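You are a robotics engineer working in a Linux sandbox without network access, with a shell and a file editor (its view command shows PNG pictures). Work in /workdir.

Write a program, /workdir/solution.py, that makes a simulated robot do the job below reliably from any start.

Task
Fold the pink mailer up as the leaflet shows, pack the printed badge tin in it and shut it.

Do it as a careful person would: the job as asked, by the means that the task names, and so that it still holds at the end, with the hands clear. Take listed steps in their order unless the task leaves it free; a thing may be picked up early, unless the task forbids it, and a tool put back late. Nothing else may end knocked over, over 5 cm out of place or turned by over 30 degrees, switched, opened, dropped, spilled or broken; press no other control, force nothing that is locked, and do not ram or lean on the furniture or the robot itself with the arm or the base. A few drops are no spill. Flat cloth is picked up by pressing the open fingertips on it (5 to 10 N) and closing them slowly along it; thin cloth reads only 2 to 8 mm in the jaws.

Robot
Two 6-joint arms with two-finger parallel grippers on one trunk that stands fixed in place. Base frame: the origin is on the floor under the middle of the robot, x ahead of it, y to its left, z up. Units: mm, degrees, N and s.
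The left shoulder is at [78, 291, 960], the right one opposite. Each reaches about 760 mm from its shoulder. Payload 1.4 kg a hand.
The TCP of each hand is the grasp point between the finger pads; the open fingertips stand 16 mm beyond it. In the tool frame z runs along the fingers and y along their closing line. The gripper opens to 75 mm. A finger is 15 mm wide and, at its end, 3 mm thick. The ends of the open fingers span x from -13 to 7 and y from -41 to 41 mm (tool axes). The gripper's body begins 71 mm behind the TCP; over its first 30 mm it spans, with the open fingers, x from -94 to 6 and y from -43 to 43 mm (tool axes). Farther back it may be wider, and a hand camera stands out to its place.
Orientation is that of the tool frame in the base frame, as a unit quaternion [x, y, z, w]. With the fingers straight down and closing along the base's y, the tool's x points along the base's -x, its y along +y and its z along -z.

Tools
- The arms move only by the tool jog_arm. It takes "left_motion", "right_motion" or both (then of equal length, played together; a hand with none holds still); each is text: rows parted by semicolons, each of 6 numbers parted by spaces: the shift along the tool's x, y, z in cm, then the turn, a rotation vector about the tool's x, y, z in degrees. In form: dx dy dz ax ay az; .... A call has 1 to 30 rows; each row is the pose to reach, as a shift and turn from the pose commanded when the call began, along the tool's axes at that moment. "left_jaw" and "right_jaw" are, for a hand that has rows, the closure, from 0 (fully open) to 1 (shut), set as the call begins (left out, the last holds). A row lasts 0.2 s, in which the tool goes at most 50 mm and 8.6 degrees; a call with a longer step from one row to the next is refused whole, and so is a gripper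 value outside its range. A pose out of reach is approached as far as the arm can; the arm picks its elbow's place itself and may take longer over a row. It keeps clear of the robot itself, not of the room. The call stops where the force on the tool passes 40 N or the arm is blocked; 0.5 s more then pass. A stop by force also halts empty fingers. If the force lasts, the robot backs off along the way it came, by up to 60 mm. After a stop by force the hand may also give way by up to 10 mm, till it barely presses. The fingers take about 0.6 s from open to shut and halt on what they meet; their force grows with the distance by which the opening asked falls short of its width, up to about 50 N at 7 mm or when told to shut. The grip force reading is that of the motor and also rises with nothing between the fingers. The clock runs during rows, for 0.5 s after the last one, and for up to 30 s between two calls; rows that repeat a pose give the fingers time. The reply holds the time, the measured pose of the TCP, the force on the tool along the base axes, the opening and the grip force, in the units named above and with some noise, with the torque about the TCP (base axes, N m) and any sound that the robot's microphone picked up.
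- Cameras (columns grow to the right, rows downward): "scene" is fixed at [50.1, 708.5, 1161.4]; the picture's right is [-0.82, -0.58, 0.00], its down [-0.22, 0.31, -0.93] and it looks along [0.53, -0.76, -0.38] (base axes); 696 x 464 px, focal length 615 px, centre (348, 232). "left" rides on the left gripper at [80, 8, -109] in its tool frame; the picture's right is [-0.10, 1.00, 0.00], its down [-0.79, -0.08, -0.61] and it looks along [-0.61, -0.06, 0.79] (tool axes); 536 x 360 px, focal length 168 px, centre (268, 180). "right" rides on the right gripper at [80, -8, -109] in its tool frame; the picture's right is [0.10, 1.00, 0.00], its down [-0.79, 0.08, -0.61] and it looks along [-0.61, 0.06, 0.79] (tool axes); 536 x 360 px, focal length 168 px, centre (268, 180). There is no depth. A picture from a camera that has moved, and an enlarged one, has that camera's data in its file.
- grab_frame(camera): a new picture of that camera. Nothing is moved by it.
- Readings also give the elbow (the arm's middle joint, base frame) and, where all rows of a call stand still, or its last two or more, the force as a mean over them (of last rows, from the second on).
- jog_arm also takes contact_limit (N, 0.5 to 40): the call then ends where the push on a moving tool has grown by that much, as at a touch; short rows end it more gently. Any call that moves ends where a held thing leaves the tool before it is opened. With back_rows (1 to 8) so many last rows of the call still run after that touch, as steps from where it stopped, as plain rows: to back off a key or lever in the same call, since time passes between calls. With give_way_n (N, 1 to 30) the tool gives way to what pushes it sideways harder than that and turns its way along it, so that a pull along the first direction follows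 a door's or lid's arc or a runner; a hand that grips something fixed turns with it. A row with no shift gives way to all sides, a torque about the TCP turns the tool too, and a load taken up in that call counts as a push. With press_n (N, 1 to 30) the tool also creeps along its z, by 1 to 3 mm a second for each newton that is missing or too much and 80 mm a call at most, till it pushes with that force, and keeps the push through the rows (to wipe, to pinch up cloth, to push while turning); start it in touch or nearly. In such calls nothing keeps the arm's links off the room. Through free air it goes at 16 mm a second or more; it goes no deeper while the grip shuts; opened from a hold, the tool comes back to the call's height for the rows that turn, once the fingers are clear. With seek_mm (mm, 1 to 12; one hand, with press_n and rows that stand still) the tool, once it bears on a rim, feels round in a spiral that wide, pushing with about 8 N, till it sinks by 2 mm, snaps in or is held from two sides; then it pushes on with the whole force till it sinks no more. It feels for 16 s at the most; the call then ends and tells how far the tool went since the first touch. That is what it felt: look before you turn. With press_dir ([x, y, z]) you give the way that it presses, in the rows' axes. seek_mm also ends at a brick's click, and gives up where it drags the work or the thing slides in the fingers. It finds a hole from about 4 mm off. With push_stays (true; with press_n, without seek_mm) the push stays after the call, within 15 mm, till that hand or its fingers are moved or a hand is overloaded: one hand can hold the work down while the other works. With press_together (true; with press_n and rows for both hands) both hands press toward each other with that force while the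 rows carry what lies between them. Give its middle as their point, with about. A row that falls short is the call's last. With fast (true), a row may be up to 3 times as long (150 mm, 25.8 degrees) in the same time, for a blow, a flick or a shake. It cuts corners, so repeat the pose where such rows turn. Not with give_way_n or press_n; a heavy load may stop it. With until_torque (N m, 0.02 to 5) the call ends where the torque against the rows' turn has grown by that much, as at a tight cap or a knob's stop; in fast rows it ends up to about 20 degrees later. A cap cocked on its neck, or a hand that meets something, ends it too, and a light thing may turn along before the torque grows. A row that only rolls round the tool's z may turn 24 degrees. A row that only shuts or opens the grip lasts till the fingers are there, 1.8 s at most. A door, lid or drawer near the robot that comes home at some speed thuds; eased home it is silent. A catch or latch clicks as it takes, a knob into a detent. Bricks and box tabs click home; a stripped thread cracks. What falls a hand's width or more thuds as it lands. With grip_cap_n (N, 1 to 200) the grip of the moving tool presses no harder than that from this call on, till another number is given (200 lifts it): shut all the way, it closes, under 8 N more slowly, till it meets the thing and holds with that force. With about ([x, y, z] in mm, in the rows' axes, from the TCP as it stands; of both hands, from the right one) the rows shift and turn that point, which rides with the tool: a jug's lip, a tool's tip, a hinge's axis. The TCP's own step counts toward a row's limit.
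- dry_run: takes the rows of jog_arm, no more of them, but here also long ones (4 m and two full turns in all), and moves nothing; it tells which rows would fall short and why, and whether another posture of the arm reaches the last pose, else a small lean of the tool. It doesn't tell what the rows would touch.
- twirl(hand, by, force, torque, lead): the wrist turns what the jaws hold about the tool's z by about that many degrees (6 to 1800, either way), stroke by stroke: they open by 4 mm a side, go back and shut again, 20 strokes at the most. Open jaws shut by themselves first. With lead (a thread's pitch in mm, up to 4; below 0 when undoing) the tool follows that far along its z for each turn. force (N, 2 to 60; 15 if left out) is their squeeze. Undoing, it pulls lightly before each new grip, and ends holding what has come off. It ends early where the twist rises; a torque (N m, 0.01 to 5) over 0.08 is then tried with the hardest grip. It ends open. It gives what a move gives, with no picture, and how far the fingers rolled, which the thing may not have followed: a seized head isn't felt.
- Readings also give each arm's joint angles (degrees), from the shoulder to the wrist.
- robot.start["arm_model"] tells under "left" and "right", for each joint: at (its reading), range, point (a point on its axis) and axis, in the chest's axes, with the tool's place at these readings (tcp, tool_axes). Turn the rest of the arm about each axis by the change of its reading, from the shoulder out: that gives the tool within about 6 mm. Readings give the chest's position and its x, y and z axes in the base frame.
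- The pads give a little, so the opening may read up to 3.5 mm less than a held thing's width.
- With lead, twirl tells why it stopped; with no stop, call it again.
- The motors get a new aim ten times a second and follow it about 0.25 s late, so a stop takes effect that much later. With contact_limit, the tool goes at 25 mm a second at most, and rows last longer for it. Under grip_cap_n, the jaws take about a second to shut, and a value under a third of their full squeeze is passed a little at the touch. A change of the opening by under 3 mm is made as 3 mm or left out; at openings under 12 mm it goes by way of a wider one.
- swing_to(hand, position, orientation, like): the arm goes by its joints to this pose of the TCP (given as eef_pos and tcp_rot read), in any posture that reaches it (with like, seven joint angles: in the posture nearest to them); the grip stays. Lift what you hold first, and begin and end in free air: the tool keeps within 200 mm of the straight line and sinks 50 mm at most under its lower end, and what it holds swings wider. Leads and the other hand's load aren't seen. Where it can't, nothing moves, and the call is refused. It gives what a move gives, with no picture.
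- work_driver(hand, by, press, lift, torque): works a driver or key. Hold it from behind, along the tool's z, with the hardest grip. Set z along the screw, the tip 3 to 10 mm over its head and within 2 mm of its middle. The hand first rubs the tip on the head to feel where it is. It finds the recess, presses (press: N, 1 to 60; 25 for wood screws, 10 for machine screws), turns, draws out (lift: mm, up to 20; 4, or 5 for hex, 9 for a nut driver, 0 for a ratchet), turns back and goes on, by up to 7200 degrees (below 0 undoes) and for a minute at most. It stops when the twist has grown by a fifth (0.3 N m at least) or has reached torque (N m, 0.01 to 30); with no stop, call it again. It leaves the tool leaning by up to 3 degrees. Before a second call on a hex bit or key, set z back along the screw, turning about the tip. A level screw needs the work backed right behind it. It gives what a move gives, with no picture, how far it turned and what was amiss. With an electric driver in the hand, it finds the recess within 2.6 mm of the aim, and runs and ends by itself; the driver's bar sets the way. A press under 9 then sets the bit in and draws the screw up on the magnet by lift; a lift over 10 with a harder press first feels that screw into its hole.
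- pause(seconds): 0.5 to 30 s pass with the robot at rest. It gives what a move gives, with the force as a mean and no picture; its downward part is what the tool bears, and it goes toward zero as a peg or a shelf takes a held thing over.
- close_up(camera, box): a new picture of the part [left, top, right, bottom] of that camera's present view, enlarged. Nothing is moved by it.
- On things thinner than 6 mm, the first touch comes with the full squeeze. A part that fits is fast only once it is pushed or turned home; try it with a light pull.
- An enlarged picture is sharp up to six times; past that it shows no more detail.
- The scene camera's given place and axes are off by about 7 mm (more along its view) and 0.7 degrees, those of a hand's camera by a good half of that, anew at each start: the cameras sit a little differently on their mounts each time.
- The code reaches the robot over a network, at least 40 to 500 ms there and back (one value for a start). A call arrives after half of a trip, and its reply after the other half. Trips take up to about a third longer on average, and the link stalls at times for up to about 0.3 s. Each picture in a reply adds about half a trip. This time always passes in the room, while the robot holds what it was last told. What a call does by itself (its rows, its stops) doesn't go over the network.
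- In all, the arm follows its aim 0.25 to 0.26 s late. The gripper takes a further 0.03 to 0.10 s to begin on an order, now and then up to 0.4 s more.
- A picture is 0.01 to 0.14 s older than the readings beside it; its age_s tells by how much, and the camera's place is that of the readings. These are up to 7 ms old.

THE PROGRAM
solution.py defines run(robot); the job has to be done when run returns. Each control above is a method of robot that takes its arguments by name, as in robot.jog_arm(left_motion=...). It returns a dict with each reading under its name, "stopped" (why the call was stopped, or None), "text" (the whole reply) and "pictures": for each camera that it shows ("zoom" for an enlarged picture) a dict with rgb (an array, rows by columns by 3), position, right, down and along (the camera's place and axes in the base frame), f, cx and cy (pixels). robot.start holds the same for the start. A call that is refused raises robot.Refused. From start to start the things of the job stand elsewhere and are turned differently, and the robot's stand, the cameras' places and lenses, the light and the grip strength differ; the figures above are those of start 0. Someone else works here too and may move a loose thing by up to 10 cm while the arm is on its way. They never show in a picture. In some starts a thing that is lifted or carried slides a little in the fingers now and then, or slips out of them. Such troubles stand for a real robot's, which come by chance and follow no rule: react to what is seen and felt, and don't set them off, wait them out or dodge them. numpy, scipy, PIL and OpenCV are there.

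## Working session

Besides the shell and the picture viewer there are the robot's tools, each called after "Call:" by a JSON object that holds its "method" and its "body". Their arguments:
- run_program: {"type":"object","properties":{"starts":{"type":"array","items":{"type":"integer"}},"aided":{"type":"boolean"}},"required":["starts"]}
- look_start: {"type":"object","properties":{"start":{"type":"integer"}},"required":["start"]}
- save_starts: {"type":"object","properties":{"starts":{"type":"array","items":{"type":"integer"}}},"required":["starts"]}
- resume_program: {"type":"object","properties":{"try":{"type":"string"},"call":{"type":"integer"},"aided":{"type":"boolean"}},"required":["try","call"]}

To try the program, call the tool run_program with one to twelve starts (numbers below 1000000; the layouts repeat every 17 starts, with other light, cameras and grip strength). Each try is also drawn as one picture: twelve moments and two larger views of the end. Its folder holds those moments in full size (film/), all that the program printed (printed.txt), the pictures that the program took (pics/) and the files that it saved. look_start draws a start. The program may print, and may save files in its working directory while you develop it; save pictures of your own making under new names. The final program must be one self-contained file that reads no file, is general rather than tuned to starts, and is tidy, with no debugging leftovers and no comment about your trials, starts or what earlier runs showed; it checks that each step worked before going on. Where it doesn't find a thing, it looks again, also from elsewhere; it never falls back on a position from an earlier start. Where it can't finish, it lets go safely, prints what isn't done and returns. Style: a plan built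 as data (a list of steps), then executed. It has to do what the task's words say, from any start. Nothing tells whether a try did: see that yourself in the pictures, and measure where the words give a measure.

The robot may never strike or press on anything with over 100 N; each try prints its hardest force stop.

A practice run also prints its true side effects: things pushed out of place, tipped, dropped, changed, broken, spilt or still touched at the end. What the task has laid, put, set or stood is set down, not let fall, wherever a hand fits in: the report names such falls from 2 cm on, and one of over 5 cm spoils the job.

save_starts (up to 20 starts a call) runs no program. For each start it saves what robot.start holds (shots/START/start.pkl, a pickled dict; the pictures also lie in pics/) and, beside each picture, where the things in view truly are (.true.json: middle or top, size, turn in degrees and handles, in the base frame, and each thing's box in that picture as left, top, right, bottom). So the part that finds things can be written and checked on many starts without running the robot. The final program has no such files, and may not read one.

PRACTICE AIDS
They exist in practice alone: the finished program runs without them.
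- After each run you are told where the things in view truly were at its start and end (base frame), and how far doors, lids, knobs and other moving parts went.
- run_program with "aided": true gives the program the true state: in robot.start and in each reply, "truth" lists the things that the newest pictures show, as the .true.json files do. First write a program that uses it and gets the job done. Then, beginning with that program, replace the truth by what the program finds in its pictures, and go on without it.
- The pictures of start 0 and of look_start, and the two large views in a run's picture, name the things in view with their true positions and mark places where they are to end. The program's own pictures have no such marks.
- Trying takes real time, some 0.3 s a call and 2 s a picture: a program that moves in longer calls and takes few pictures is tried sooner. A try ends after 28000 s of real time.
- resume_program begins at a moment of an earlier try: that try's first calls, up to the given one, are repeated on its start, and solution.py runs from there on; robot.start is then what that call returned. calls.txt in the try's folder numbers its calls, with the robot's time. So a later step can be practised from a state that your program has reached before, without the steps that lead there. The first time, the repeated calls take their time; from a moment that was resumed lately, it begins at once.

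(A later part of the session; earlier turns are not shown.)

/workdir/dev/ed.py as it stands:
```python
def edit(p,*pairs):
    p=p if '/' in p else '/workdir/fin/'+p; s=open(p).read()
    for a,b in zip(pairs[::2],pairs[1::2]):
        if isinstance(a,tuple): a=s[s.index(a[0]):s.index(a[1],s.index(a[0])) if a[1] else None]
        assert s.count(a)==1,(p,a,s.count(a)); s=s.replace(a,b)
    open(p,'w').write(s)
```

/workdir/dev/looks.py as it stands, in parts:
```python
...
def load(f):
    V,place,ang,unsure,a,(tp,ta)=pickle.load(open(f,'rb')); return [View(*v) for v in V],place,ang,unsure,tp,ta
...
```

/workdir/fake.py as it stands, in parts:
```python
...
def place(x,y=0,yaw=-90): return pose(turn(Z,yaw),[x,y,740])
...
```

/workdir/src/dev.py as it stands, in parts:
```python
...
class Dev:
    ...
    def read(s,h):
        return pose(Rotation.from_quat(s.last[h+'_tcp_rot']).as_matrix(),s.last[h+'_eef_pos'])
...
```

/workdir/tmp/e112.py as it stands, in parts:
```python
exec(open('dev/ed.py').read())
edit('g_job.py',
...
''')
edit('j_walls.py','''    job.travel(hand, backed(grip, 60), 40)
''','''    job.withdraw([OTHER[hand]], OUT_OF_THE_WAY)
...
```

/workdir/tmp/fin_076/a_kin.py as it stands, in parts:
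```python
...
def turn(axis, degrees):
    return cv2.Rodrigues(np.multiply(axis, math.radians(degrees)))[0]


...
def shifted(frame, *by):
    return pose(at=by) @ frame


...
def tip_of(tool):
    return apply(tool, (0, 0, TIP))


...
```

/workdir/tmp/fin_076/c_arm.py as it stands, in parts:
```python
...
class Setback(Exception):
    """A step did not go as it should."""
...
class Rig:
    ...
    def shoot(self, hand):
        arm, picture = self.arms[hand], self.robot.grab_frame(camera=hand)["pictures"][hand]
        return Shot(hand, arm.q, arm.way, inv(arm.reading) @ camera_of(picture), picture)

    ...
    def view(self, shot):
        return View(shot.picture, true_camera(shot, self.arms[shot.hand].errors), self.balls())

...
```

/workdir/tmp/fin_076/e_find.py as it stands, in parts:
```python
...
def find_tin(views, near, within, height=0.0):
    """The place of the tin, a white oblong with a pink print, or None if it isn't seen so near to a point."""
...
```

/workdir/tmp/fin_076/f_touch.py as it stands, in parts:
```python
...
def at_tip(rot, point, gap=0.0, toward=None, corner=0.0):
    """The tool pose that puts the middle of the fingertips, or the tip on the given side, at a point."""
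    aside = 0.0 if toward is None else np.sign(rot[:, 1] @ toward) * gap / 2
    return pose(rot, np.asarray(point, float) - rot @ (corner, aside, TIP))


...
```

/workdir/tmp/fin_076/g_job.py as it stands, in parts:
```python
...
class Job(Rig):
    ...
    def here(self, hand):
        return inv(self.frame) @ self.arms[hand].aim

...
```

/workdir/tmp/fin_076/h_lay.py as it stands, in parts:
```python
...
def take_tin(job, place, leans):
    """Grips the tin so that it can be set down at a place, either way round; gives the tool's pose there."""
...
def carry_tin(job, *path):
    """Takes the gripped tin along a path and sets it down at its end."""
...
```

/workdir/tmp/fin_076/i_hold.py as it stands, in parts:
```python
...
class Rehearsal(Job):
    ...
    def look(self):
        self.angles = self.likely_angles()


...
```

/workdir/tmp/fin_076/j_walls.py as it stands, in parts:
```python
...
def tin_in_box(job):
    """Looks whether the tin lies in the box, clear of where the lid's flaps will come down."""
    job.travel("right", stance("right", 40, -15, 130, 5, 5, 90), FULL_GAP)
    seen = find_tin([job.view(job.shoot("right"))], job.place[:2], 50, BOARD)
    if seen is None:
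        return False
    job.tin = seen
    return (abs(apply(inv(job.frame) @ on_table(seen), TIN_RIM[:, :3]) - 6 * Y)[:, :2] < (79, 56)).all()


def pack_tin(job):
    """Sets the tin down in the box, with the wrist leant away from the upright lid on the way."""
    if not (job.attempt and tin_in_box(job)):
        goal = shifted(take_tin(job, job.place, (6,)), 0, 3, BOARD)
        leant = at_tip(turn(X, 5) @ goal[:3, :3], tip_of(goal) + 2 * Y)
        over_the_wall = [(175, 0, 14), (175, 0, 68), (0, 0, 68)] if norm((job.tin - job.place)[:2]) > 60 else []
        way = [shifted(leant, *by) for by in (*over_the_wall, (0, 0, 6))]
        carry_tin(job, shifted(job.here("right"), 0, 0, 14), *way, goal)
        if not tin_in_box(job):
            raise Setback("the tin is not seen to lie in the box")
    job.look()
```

View /workdir/runs/077_start98/peek.png

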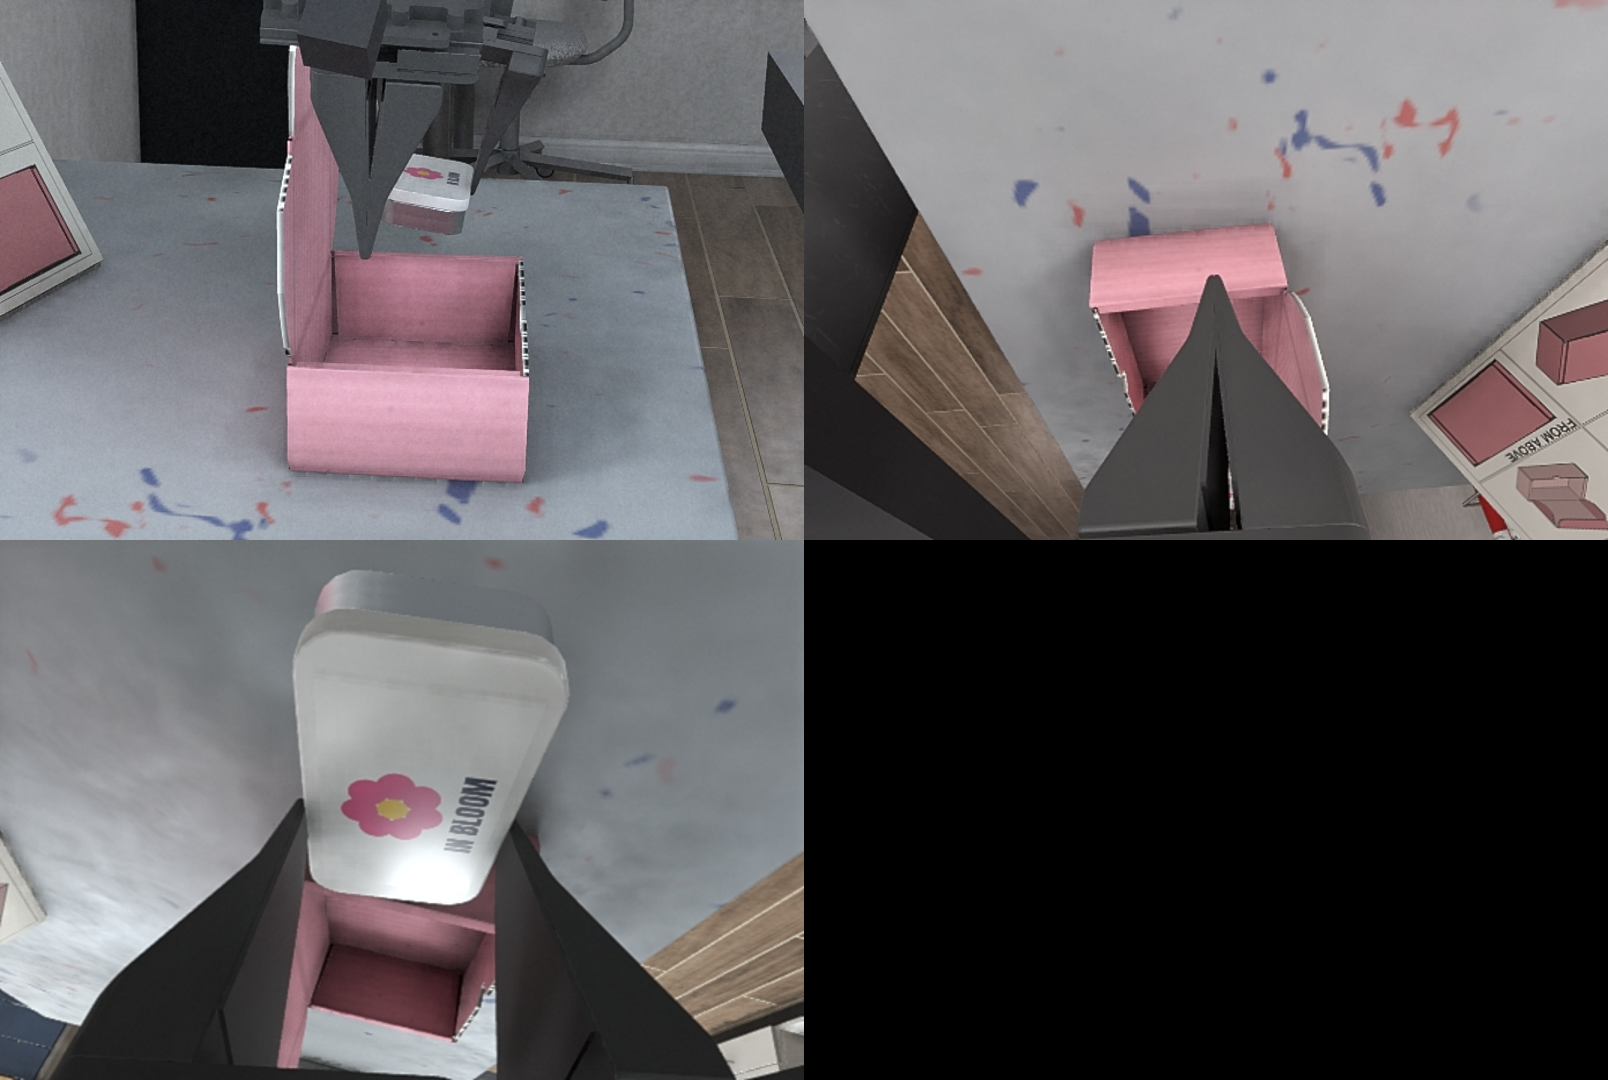

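```bash
cd /workdir && cp tmp/final_076.py solution.py && python3 -c "
import pickle
s,T=pickle.load(open('runs/077_start98/peek.pkl','rb')); print(T['printed badge tin'])"; cat dev/wrap.py; cat fin/c_arm.py
```

```text
{'name': 'printed badge tin', 'centre': [407.0, -143.0, 808.0], 'size': [95.0, 55.0, 24.0], 'yaw': -88.0, 'tilt': 8, 'foot_top_z': [792.0, 824.0]}

# ===== dev wrapper
import pickle,sys,time,traceback
from PIL import Image
np.set_printoptions(precision=0,suppress=True,linewidth=200)
class Proxy:
    def __init__(s,r):
        s.r=r; s.start=r.start; s.Refused=r.Refused; s.n=0; s.T={}; s.f=open('log.txt','w'); s.t=0; s.scene=r.start.get('pictures',{}).get('scene'); s.note(r.start); s.step=-1; s.old={}; s.olds={}; s.where=""
    def log(s,*a): print(f'[{s.n}]',*a,file=s.f,flush=True)
    def note(s,r):
        for t in (r.get('truth') or []): s.T[t['name'].replace('pink mailer ','').replace(' wall top',' top').replace(' wall','').replace('lid wing','wing').replace(' flap','')]=dict(t,n=s.n)
        s.t=r.get('t',s.t)
        if 'left_eef_pos' in r: s.last=r
        for l in r['text'].split('\n'):
            if l.startswith('heard'): s.log(l)
    def __getattr__(s,k):
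        def f(**a):
            try: r=getattr(s.r,k)(**a)
            except s.Refused as e: s.n+=1; s.log('REFUSED',k,e); raise
            s.n+=1; s.note(r); return r
        return f
def short(k): return ''.join(w[0] for w in k.split()) if ' ' in k else k
def truth_of(P,since):
    ang={k:v['now'] for k,v in P.T.items() if 'now' in v and v['n']>since and k in PANELS}; m=P.T.get('pink mailer')
    if not m or m['n']<=since: return None,ang
    fr=panel_frames(ang); A=[(0,0,0)];Q=[m['centre']]
    for k in ang:
        if PANELS[k].parent=='floor': A.append(PANELS[k].crease);Q.append(P.T[k]['pivot'])
    return least_squares(lambda x:np.r_[(apply(on_table(x),A)-Q)[:,:2].ravel(),x[2]-m['yaw']],[*m['centre'][:2],m['yaw']]).x,ang
def state(job,since,tag):
    P=job.robot; pl,ang=truth_of(P,since); m=P.T.get('pink mailer',{}); old=getattr(P,'old',{}); P.old=dict(job.angles)
    P.log(tag,job.place,'' if pl is None else 'err %s'%(job.place-pl),f"TILT {m['tilt']}" if m.get('tilt') else '',' '.join(f"{short(k)}={v:.0f}"+(f"({ang[k]:.0f})" if k in ang and abs(ang[k]-v)>2.5 else '') for k,v in job.angles.items() if abs(v-old.get(k,0))>2.5 or abs(ang.get(k,v)-v)>4))
def snap(job,name):
    P=job.robot; p=P.scene; d=np.r_[job.place[:2],790]-p['position']; z=d@p['along']; w=min(210*p['f']/z,347)
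    u=np.clip(p['cx']+p['f']*(d@p['right'])/z,w,696-w); v=np.clip(p['cy']+p['f']*(d@p['down'])/z,w*2/3,464-w*2/3); n=P.n
    ims=[cv2.resize(P.close_up(camera='scene',box=[int(x) for x in (u-w,v-w*2/3,u+w,v+w*2/3)])['pictures']['zoom']['rgb'],(536,360))]+[P.grab_frame(camera=h)['pictures'][h]['rgb'] for h in name[1:]]
    Image.fromarray(np.hstack(ims)).save(f's{n:03d}_{name[0]}.png'); pl,ang=truth_of(P,n); old=getattr(P,'olds',{}); P.olds={**old,**ang}
    P.log('   snap',pl,P.T.get('pink mailer',{}).get('tilt') or '',' '.join(f'{short(k)}={v:.0f}' for k,v in ang.items() if abs(v-old.get(k,0))>1.5))
_fit,_look,_play,_init,_fe,_ft=fit_mailer,Job.look,Rig.play,Setback.__init__,fit_errors,find_tin
_vi=View.__init__
def vi(s,p,c,b): _vi(s,p,c,b); s.raw=({k:p[k] for k in ('rgb','f','cx','cy')},b)
View.__init__=vi
def fit_mailer(views,place,angles,unsure,*a,**k):
    r=_fit(views,place,angles,unsure,*a,**k); PX.shares.append(round(r[2],2))
    pickle.dump(([(v.raw[0],v.camera,v.raw[1]) for v in views],place,angles,unsure,a,truth_of(PX,PX.n-len(views)-2)),open(f'look{PX.n:03d}.pkl','wb')); return r
def fit_errors(*a):
    r=_fe(*a); PX.log('calib',[len(x) for x in a[0]],'misfit %.2f'%r[2]); return r
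def find_tin(views,*a,**k):
    r=_ft(views,*a,**k); t=PX.T.get('printed badge tin'); PX.log('tin',r,t and (t['centre'],t['yaw']))
    if len(views)<5: pickle.dump(([(v.raw[0],v.camera,v.raw[1]) for v in views],a,k,t),open(f'tin{PX.n:03d}.pkl','wb'))
    return r
def look(job,*a,**k):
    n=PX.n; PX.shares=[]
    try: _look(job,*a,**k)
    finally: state(job,n,f'  look{PX.shares}'.replace('np.float64',''))
def play(job,moves,*a,**k):
    fr=sys._getframe(1)
    while fr.f_code.co_name in ('move','travel','lift','rise','sweep','<lambda>'): fr=fr.f_back
    PX.where=f'{fr.f_code.co_name}+{fr.f_lineno-fr.f_code.co_firstlineno}'
    try: _play(job,moves,*a,**k)
    finally:
        if job.place is not None:
            for h in moves:
                arm=job.arms[h]; B=inv(job.frame); c=tip_of(B@arm.aim); e=tip_of(B@arm.tool)-c
                if PX.step in TRACE or norm(e)>11: PX.log('   ',PX.where,h[0],'aim',c,'err',e,'push',B[:3,:3]@arm.push,'gap',arm.gap)
    if PX.step in SNAP and fr.f_code.co_name not in ('withdraw','calibrate','take','leave','let_go'): snap(job,(PX.where,list(moves)[0]))
def init(s,*a): _init(s,*a); PX.log('SETBACK',getattr(PX,'where',''),str(a[0])[:230])
Job.look,Rig.play,Setback.__init__=look,play,init
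def run(robot):
    global PX
    PX=Proxy(robot); PX.shares=[]; job=Job(PX); first=0; states={}
    if RESUME:
        d,first,PX.n,PX.scene,PX.T=pickle.loads(RESUME)
        for h in HANDS: job.arms[h].__dict__.update(d['arms'][h])
        d.pop('arms'); d['holds']={h:(Press if len(v)>4 else Clamp)(*v) for h,v in d['holds'].items()}; d['stand']=Stand(*d['stand']); d['rounds']=[[Sighting(Shot(*s),c,w) for s,c,w in r] for r in d['rounds']]; job.__dict__.update(d)
    try:
        for i,step in list(enumerate(PLAN))[first:LAST+1]:
            PX.step=i; PX.log(f'STEP {i} {step.name} t={PX.t:.0f}')
            try: carry_out(job,step)
            except (Setback,robot.Refused) as e: PX.log('GAVE UP',e); print('GAVE UP',i,step.name,e); job.let_go(); return
            if i==0: PX.log('edges',np.r_[job.front_edge,job.right_edge,job.stand.frame[0,3]],'site',job.flat_site)
            if step.act in (survey,recalibrate): state(job,PX.n-8,'  at')
            PX.pause(seconds=.5); d={k:v for k,v in job.__dict__.items() if k!='robot'}; d['arms']={h:a.__dict__ for h,a in job.arms.items()}; d['stand']=tuple(job.stand); d['holds']={h:tuple(v) for h,v in job.holds.items()}; d['rounds']=[[(tuple(s._replace(picture=None)),c,w) for s,c,w in r] for r in job.rounds]
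            states[PX.n]=pickle.dumps((d,i+1,PX.n,{k:v for k,v in PX.scene.items() if k!='rgb'},PX.T)); pickle.dump(states,open('states.pkl','wb'))
        PX.log(f'END t={PX.t:.0f}')
    except Exception: PX.log("CRASH",[l[:110] for l in traceback.format_exc().splitlines() if "^^" not in l][-5:]); print('CRASH')
# ---------------------------------------------------------------- moving the arms

STIFFNESS = np.array([80, 80, 80, 10, 10, 10.0])
PLAY, DROP = np.array([0.17, 0, 0, 0, 0.05, 0.04]), np.array([0, 0, 0, 0.11, 0.07, 0])
# An arm's errors: its joints' offsets, their sag under the hand's weight, the shoulder's shift, the camera's mount.
OFFSET, SAG, SHIFT, MOUNT = slice(0, 6), slice(6, 12), slice(12, 15), slice(15, 21)
ERRORS = np.r_[np.zeros(7), 0.11, 0.1, 0.33, 0.29, np.zeros(10)]
ERRORS_SPREAD = np.r_[[0.5, 0.7, 0.7, 2, 2, 2], [0.01, 0.05, 0.05, 0.15, 0.15, 0.01],
                      [7, 5, 1.5], [3, 3, 6, 0.4, 0.4, 0.4]]
Move = namedtuple("Move", "path gap push", defaults=(None, None, None))
Shot = namedtuple("Shot", "hand q way mount picture")


class Setback(Exception):
    """A step did not go as it should."""


def weight_levers(hand, q):
    return jacobian(hand, q, (-40, 0, -115)) @ -Z / 100


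def bend(hand, q, way, errors):
    """By how much the joints truly differ from their readings, having last turned the given ways."""
    levers = weight_levers(hand, q)
    return errors[OFFSET] + errors[SAG] * levers + DROP * np.tanh(30 * levers) - PLAY * way


def true_tool(hand, q, way, errors):
    return shifted(arm_points(hand, q + bend(hand, q, way, errors))[-1], *errors[SHIFT])


def true_camera(shot, errors):
    return true_tool(shot.hand, shot.q, shot.way, errors) @ shot.mount @ from_six(errors[MOUNT])


class Arm:
    """One arm: where it is truly meant to be and how it pushes, and the orders that bring that about."""

    def __init__(self, hand, reply):
        self.hand, self.errors, self.way, self.gripping = hand, ERRORS, np.zeros(6), False
        self.take(reply)
        self.settle(self.reading)

    def take(self, reply):
        rot = Rotation.from_quat(reply[self.hand + "_tcp_rot"]).as_matrix()
        self.reading = pose(rot, reply[self.hand + "_eef_pos"])
        self.q = joints(self.hand, self.reading)[0]
        self.gap, self.angles = reply[self.hand + "_finger_gap"], list(reply[self.hand + "_joint angles"])

    def settle(self, ordered):
        self.ordered, self.aim, self.push = ordered, self.tool, np.zeros(3)

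    @property
    def tool(self):
        return true_tool(self.hand, self.q, self.way, self.errors)

    def solve(self, tool):
        return joints(self.hand, shifted(tool, *-self.errors[SHIFT]))

    def order(self, tool, push):
        """The pose to ask for so that the soft, rubbing joints bring the tool here and push so hard."""
        q = self.solve(tool)[0]
        self.way = np.clip(self.way + (q - self.solve(self.aim)[0]) / 0.08, -1, 1)
        friction = np.r_[0.26, 0.22 * abs(weight_levers(self.hand, q)[1:3]), 0.45, 0.45, 0.42]
        load = np.degrees(jacobian(self.hand, q) @ push / 1000 / STIFFNESS)
        asked = q - bend(self.hand, q, self.way, self.errors) + friction * self.way + load
        self.ordered = arm_points(self.hand, np.clip(asked, *(JOINT_RANGE + (1, -1)).T))[-1]
        self.aim, self.push = tool, push
        return self.ordered


def camera_of(picture):
    axes = Rotation.from_matrix(np.column_stack([picture[key] for key in ("right", "down", "along")]))
    return pose(axes.as_matrix(), picture["position"])


def row_text(shift):
    six = to_six(shift)
    return " ".join(f"{value:.4f}" for value in (*six[:3] / 10, *six[3:]))


def padded(items, count):
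    return list(items) + [items[-1]] * (count - len(items))


class Rig:
    """The robot, moved by true poses in the base frame."""

    def __init__(self, robot):
        self.robot, self.clicks = robot, 0
        self.arms = {hand: Arm(hand, robot.start) for hand in HANDS}

    def take(self, reply):
        """Notes a reply's readings and sounds; gives why the call was cut short, if it was."""
        lines = reply["text"].splitlines()
        self.clicks += sum(line.count("click") for line in lines if line.startswith("heard"))
        for arm in self.arms.values():
            arm.take(reply)
        return reply["stopped"] or "".join(line for line in lines if "out of reach" in line)

    def play(self, moves, mm=20, **options):
        """Takes one hand or both along paths, by at most so many millimetres a row, with a push for each pose."""
        count = max(3 if move.path is None else len(move.path) for move in moves.values())
        courses = {}
        for hand, (path, _, push) in moves.items():
            arm = self.arms[hand]
            pushes = np.reshape(arm.push if push is None else push, (-1, 3))
            courses[hand] = ([arm.aim] + padded(path or [arm.aim], count), [arm.push] + padded(pushes, count))
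        rows = []
        for i in range(count):
            parts = int(max(max(*apart(*path[i:i + 2]) / (mm, 6.5), norm(push[i + 1] - push[i]) / 2.5)
                            for path, push in courses.values())) + 1
            rows += [{hand: (between(*path[i:i + 2], t), push[i] + (push[i + 1] - push[i]) * t)
                      for hand, (path, push) in courses.items()} for t in np.arange(1, parts + 1) / parts]
        orders = [{hand: self.arms[hand].ordered for hand in moves}]
        orders += [{hand: self.arms[hand].order(*row[hand]) for hand in moves} for row in rows]
        for hand, move in moves.items():
            if move.gap is not None:
                options[hand + "_jaw"], self.arms[hand].gripping = float(1 - move.gap / FULL_GAP), False
        self.send(orders, **options)

    def send(self, orders, patience=3, **options):
        """Asks for poses one after the other, from the first, which is the one last asked for."""
        rows = orders[:1]
        for last, order in zip(orders, orders[1:]):
            parts = int(max(max(apart(last[hand], order[hand]) / (48, 8.4)) for hand in order)) + 1
            rows += [{hand: between(last[hand], order[hand], (k + 1) / parts) for hand in order} for k in range(parts)]
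        while len(rows) > 1:
            motions = {hand + "_motion": ";".join(row_text(inv(start) @ row[hand]) for row in rows[1:31])
                       for hand, start in rows[0].items()}
            trouble = self.take(self.robot.jog_arm(**motions, **options))
            # Card that snaps may jolt a resting hand, or be taken for a thing that has left the fingers.
            stop = re.search(r"row (\d+) \((left|right) hand\): the (force|held thing left)", trouble)
            harmless = stop and not (stop[2] in rows[0] if stop[3] == "force" else self.arms[stop[2]].gripping)
            if harmless and patience:
                options.pop("grip_cap_n", None)
                return self.send(self.resumed(rows[int(stop[1]):] or rows[-1:]), patience - 1, **options)
            if trouble:
                self.anchor()
                raise Setback(trouble)
            rows = rows[30:]

    def rebase(self):
        """Orders both hands to where they are, so that they stop pushing; gives the poses that rows then count from."""
        poses = {}
        for hand, arm in self.arms.items():
            poses[hand] = arm.reading
            with contextlib.suppress(self.robot.Refused):
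                self.take(self.robot.swing_to(hand=hand, position=arm.reading[:3, 3].tolist(), like=arm.angles,
                                              orientation=Rotation.from_matrix(arm.reading[:3, :3]).as_quat().tolist()))
        return poses

    def resumed(self, rows):
        """Leads both hands gently from where a stop has left them back to their work, and on through these rows."""
        start, ends = self.rebase(), {hand: arm.ordered for hand, arm in self.arms.items()}
        rows = [{**ends, **row} for row in rows]
        return [{hand: between(start[hand], rows[0][hand], k / 6) for hand in HANDS} for k in range(6)] + rows

    def anchor(self):
        """Drops what both hands were aiming at, so that they go on from where they are."""
        for hand, ordered in self.rebase().items():
            self.arms[hand].settle(ordered)

    def shoot(self, hand):
        arm, picture = self.arms[hand], self.robot.grab_frame(camera=hand)["pictures"][hand]
        return Shot(hand, arm.q, arm.way, inv(arm.reading) @ camera_of(picture), picture)

    def balls(self):
        return np.vstack([arm_balls(hand, arm.tool, arm.gap) for hand, arm in self.arms.items()])

    def view(self, shot):
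        return View(shot.picture, true_camera(shot, self.arms[shot.hand].errors), self.balls())

    def scene_view(self):
        picture = self.robot.grab_frame(camera="scene")["pictures"]["scene"]
        return View(picture, camera_of(picture), self.balls())
```

```bash
cd /workdir && python3 - <<'E'
exec(open('dev/ed.py').read())
edit('j_walls.py','''    seen = find_tin([job.view(job.shoot("right"))], job.place[:2], 50, BOARD)
''','''    view = job.view(job.shoot("right"))
    job.look()
    seen = find_tin([view], job.place[:2], 50, BOARD)
''','''    if not (job.attempt and tin_in_box(job)):
        goal = shifted(take_tin(job, job.place, (6,)), 0, 3, BOARD)
        leant = at_tip(turn(X, 5) @ goal[:3, :3], tip_of(goal) + 2 * Y)
        over_the_wall = [(175, 0, 14), (175, 0, 68), (0, 0, 68)] if norm((job.tin - job.place)[:2]) > 60 else []
        way = [shifted(leant, *by) for by in (*over_the_wall, (0, 0, 6))]
        carry_tin(job, shifted(job.here("right"), 0, 0, 14), *way, goal)
        if not tin_in_box(job):
            raise Setback("the tin is not seen to lie in the box")
    job.look()
''','''    if job.attempt and tin_in_box(job):
        return
    goal = shifted(take_tin(job, job.place, (6,)), 0, 3, BOARD)
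    leant = at_tip(turn(X, 5) @ goal[:3, :3], tip_of(goal) + 2 * Y)
    over_the_wall = [(175, 0, 14), (175, 0, 88), (0, 0, 88)] if norm((job.tin - job.place)[:2]) > 60 else []
    way = [shifted(leant, *by) for by in (*over_the_wall, (0, 0, 6))]
    carry_tin(job, shifted(job.here("right"), 0, 0, 14), *way, goal)
    if not tin_in_box(job):
        raise Setback("the tin is not seen to lie in the box")
''')
E
tail -32 fin/j_walls.py
python3 dev/mk.py last=0; cat runs/076_start106/printed.txt | cut -c1-400; cat fin/i_hold.py
```

```text
def side_locked(hand):
    return lambda job: hand + " inner" in job.locked


# ---------------------------------------------------------------- packing

def tin_in_box(job):
    """Looks whether the tin lies in the box, clear of where the lid's flaps will come down."""
    job.travel("right", stance("right", 40, -15, 130, 5, 5, 90), FULL_GAP)
    view = job.view(job.shoot("right"))
    job.look()
    seen = find_tin([view], job.place[:2], 50, BOARD)
    if seen is None:
        return False
    job.tin = seen
    return (abs(apply(inv(job.frame) @ on_table(seen), TIN_RIM[:, :3]) - 6 * Y)[:, :2] < (79, 56)).all()


def pack_tin(job):
    """Sets the tin down in the box, with the wrist leant away from the upright lid on the way."""
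    if job.attempt and tin_in_box(job):
        return
    goal = shifted(take_tin(job, job.place, (6,)), 0, 3, BOARD)
    leant = at_tip(turn(X, 5) @ goal[:3, :3], tip_of(goal) + 2 * Y)
    over_the_wall = [(175, 0, 14), (175, 0, 88), (0, 0, 88)] if norm((job.tin - job.place)[:2]) > 60 else []
    way = [shifted(leant, *by) for by in (*over_the_wall, (0, 0, 6))]
    carry_tin(job, shifted(job.here("right"), 0, 0, 14), *way, goal)
    if not tin_in_box(job):
        raise Setback("the tin is not seen to lie in the box")


Stopped: right hand out of reach, approached as far as the arm can: row 8 (row 8: the arm would meet the robot's body; short by 5.0 mm and 1.0 degrees). Not done: lift the back wall; raise the back wall; crease the back wall; slide the blank forward; lift the front wall; raise the front wall; straighten the left front ear; crease the front wall; fold the left front ear in; fold the left back ear i
# ---------------------------------------------------------------- holding the mailer

class Press(namedtuple("Press", "hand out y gap tilt lean force")):
    """A hold with the fingertips pressed on the card."""

    def tool(self, job):
        return stance(self.hand, self.out, self.y, BOARD, self.tilt, self.lean, 90)

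    def take(self, job):
        job.travel(self.hand, shifted(self.tool(job), 0, 0, 80), self.gap)
        job.move(self.hand, shifted(self.tool(job), 0, 0, 3), mm=12)
        job.move(self.hand, push=-self.force * Z)

    def leave(self, job):
        job.lift(self.hand, 90)


class Clamp(namedtuple("Clamp", "hand gap force")):
    """A hold with the fingers shut on the front wall."""

    def tool(self, job):
        return astride("front", job.angles, (OUT[self.hand] * 40, -89), attitude(self.hand, 44, 0, 90))

    def take(self, job):
        job.travel(self.hand, shifted(self.tool(job), 0, 0, 55), self.gap)
        pinch(job, self.hand, self.tool(job))
        job.move(self.hand, push=-self.force * Z)

    def leave(self, job):
        job.move(self.hand, push=NO_PUSH)
        job.move(self.hand, gap=self.gap)
        job.lift(self.hand, 90)


def pinch(job, hand, tool):
    """Goes to a pose and shuts the fingers on the card there."""
    job.move(hand, tool, mm=12)
    job.move(hand, gap=0)
    job.move(hand, tool)
    if job.arms[hand].gap < 1:
        raise Setback("the card is not in the fingers")
    job.arms[hand].gripping = True


def keep_hold(job, hold):
    """Sees to it that the mailer is held in this way, or not at all."""
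    for hand, kept in list(job.holds.items()):
        if hold and kept[:-1] == hold[:-1] and norm((tip_of(job.here(hand)) - tip_of(hold.tool(job)))[:2]) < 9:
            if abs(job.arms[hand].push[2] + hold.force) > 0.5:
                job.move(hand, push=-hold.force * Z)
            return
        kept.leave(job)
        del job.holds[hand]
        if not hold or hold.hand != hand:
            job.look()
    if hold:
        job.holds[hold.hand] = hold
        hold.take(job)


class Rehearsal(Job):
    """Goes through steps without the robot, and notes the poses in the mailer's frame that they take."""

    def __init__(self, job, plan):
        super().__init__(job.robot)
        self.place, self.poses = np.array([400, 0, -90]), []
        for step in plan:
            keep_hold(self, step.hold)
            step.act(self, *step.arguments)

    def play(self, moves, mm=20, **options):
        for hand, move in moves.items():
            for self.arms[hand].aim in move.path or []:
                self.poses.append((hand, self.here(hand)))

    def travel(self, hand, tool, gap):
        self.move(hand, tool, tool)

    def look(self):
        self.angles = self.likely_angles()


def carry_box(job, x, y, yaw):
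    """Takes the clamped box to where the other hand reaches its lid best."""
    (hand, hold), = job.holds.items()
    course = np.linspace(job.place, (max(x, job.front_edge + 85), y, yaw), 5)
    path = [inv(job.frame) @ on_table(place) @ job.here(hand) for place in course]
    job.move(hand, push=NO_PUSH)
    job.move(hand, *(shifted(tool, 0, 0, 4) for tool in path), path[-1], mm=15)
    job.place = course[-1]
    job.move(hand, push=-hold.force * Z)
    job.look()
    if not close_to(job.place, course[-1]):
        raise Setback("the box did not come along with the hand")
```

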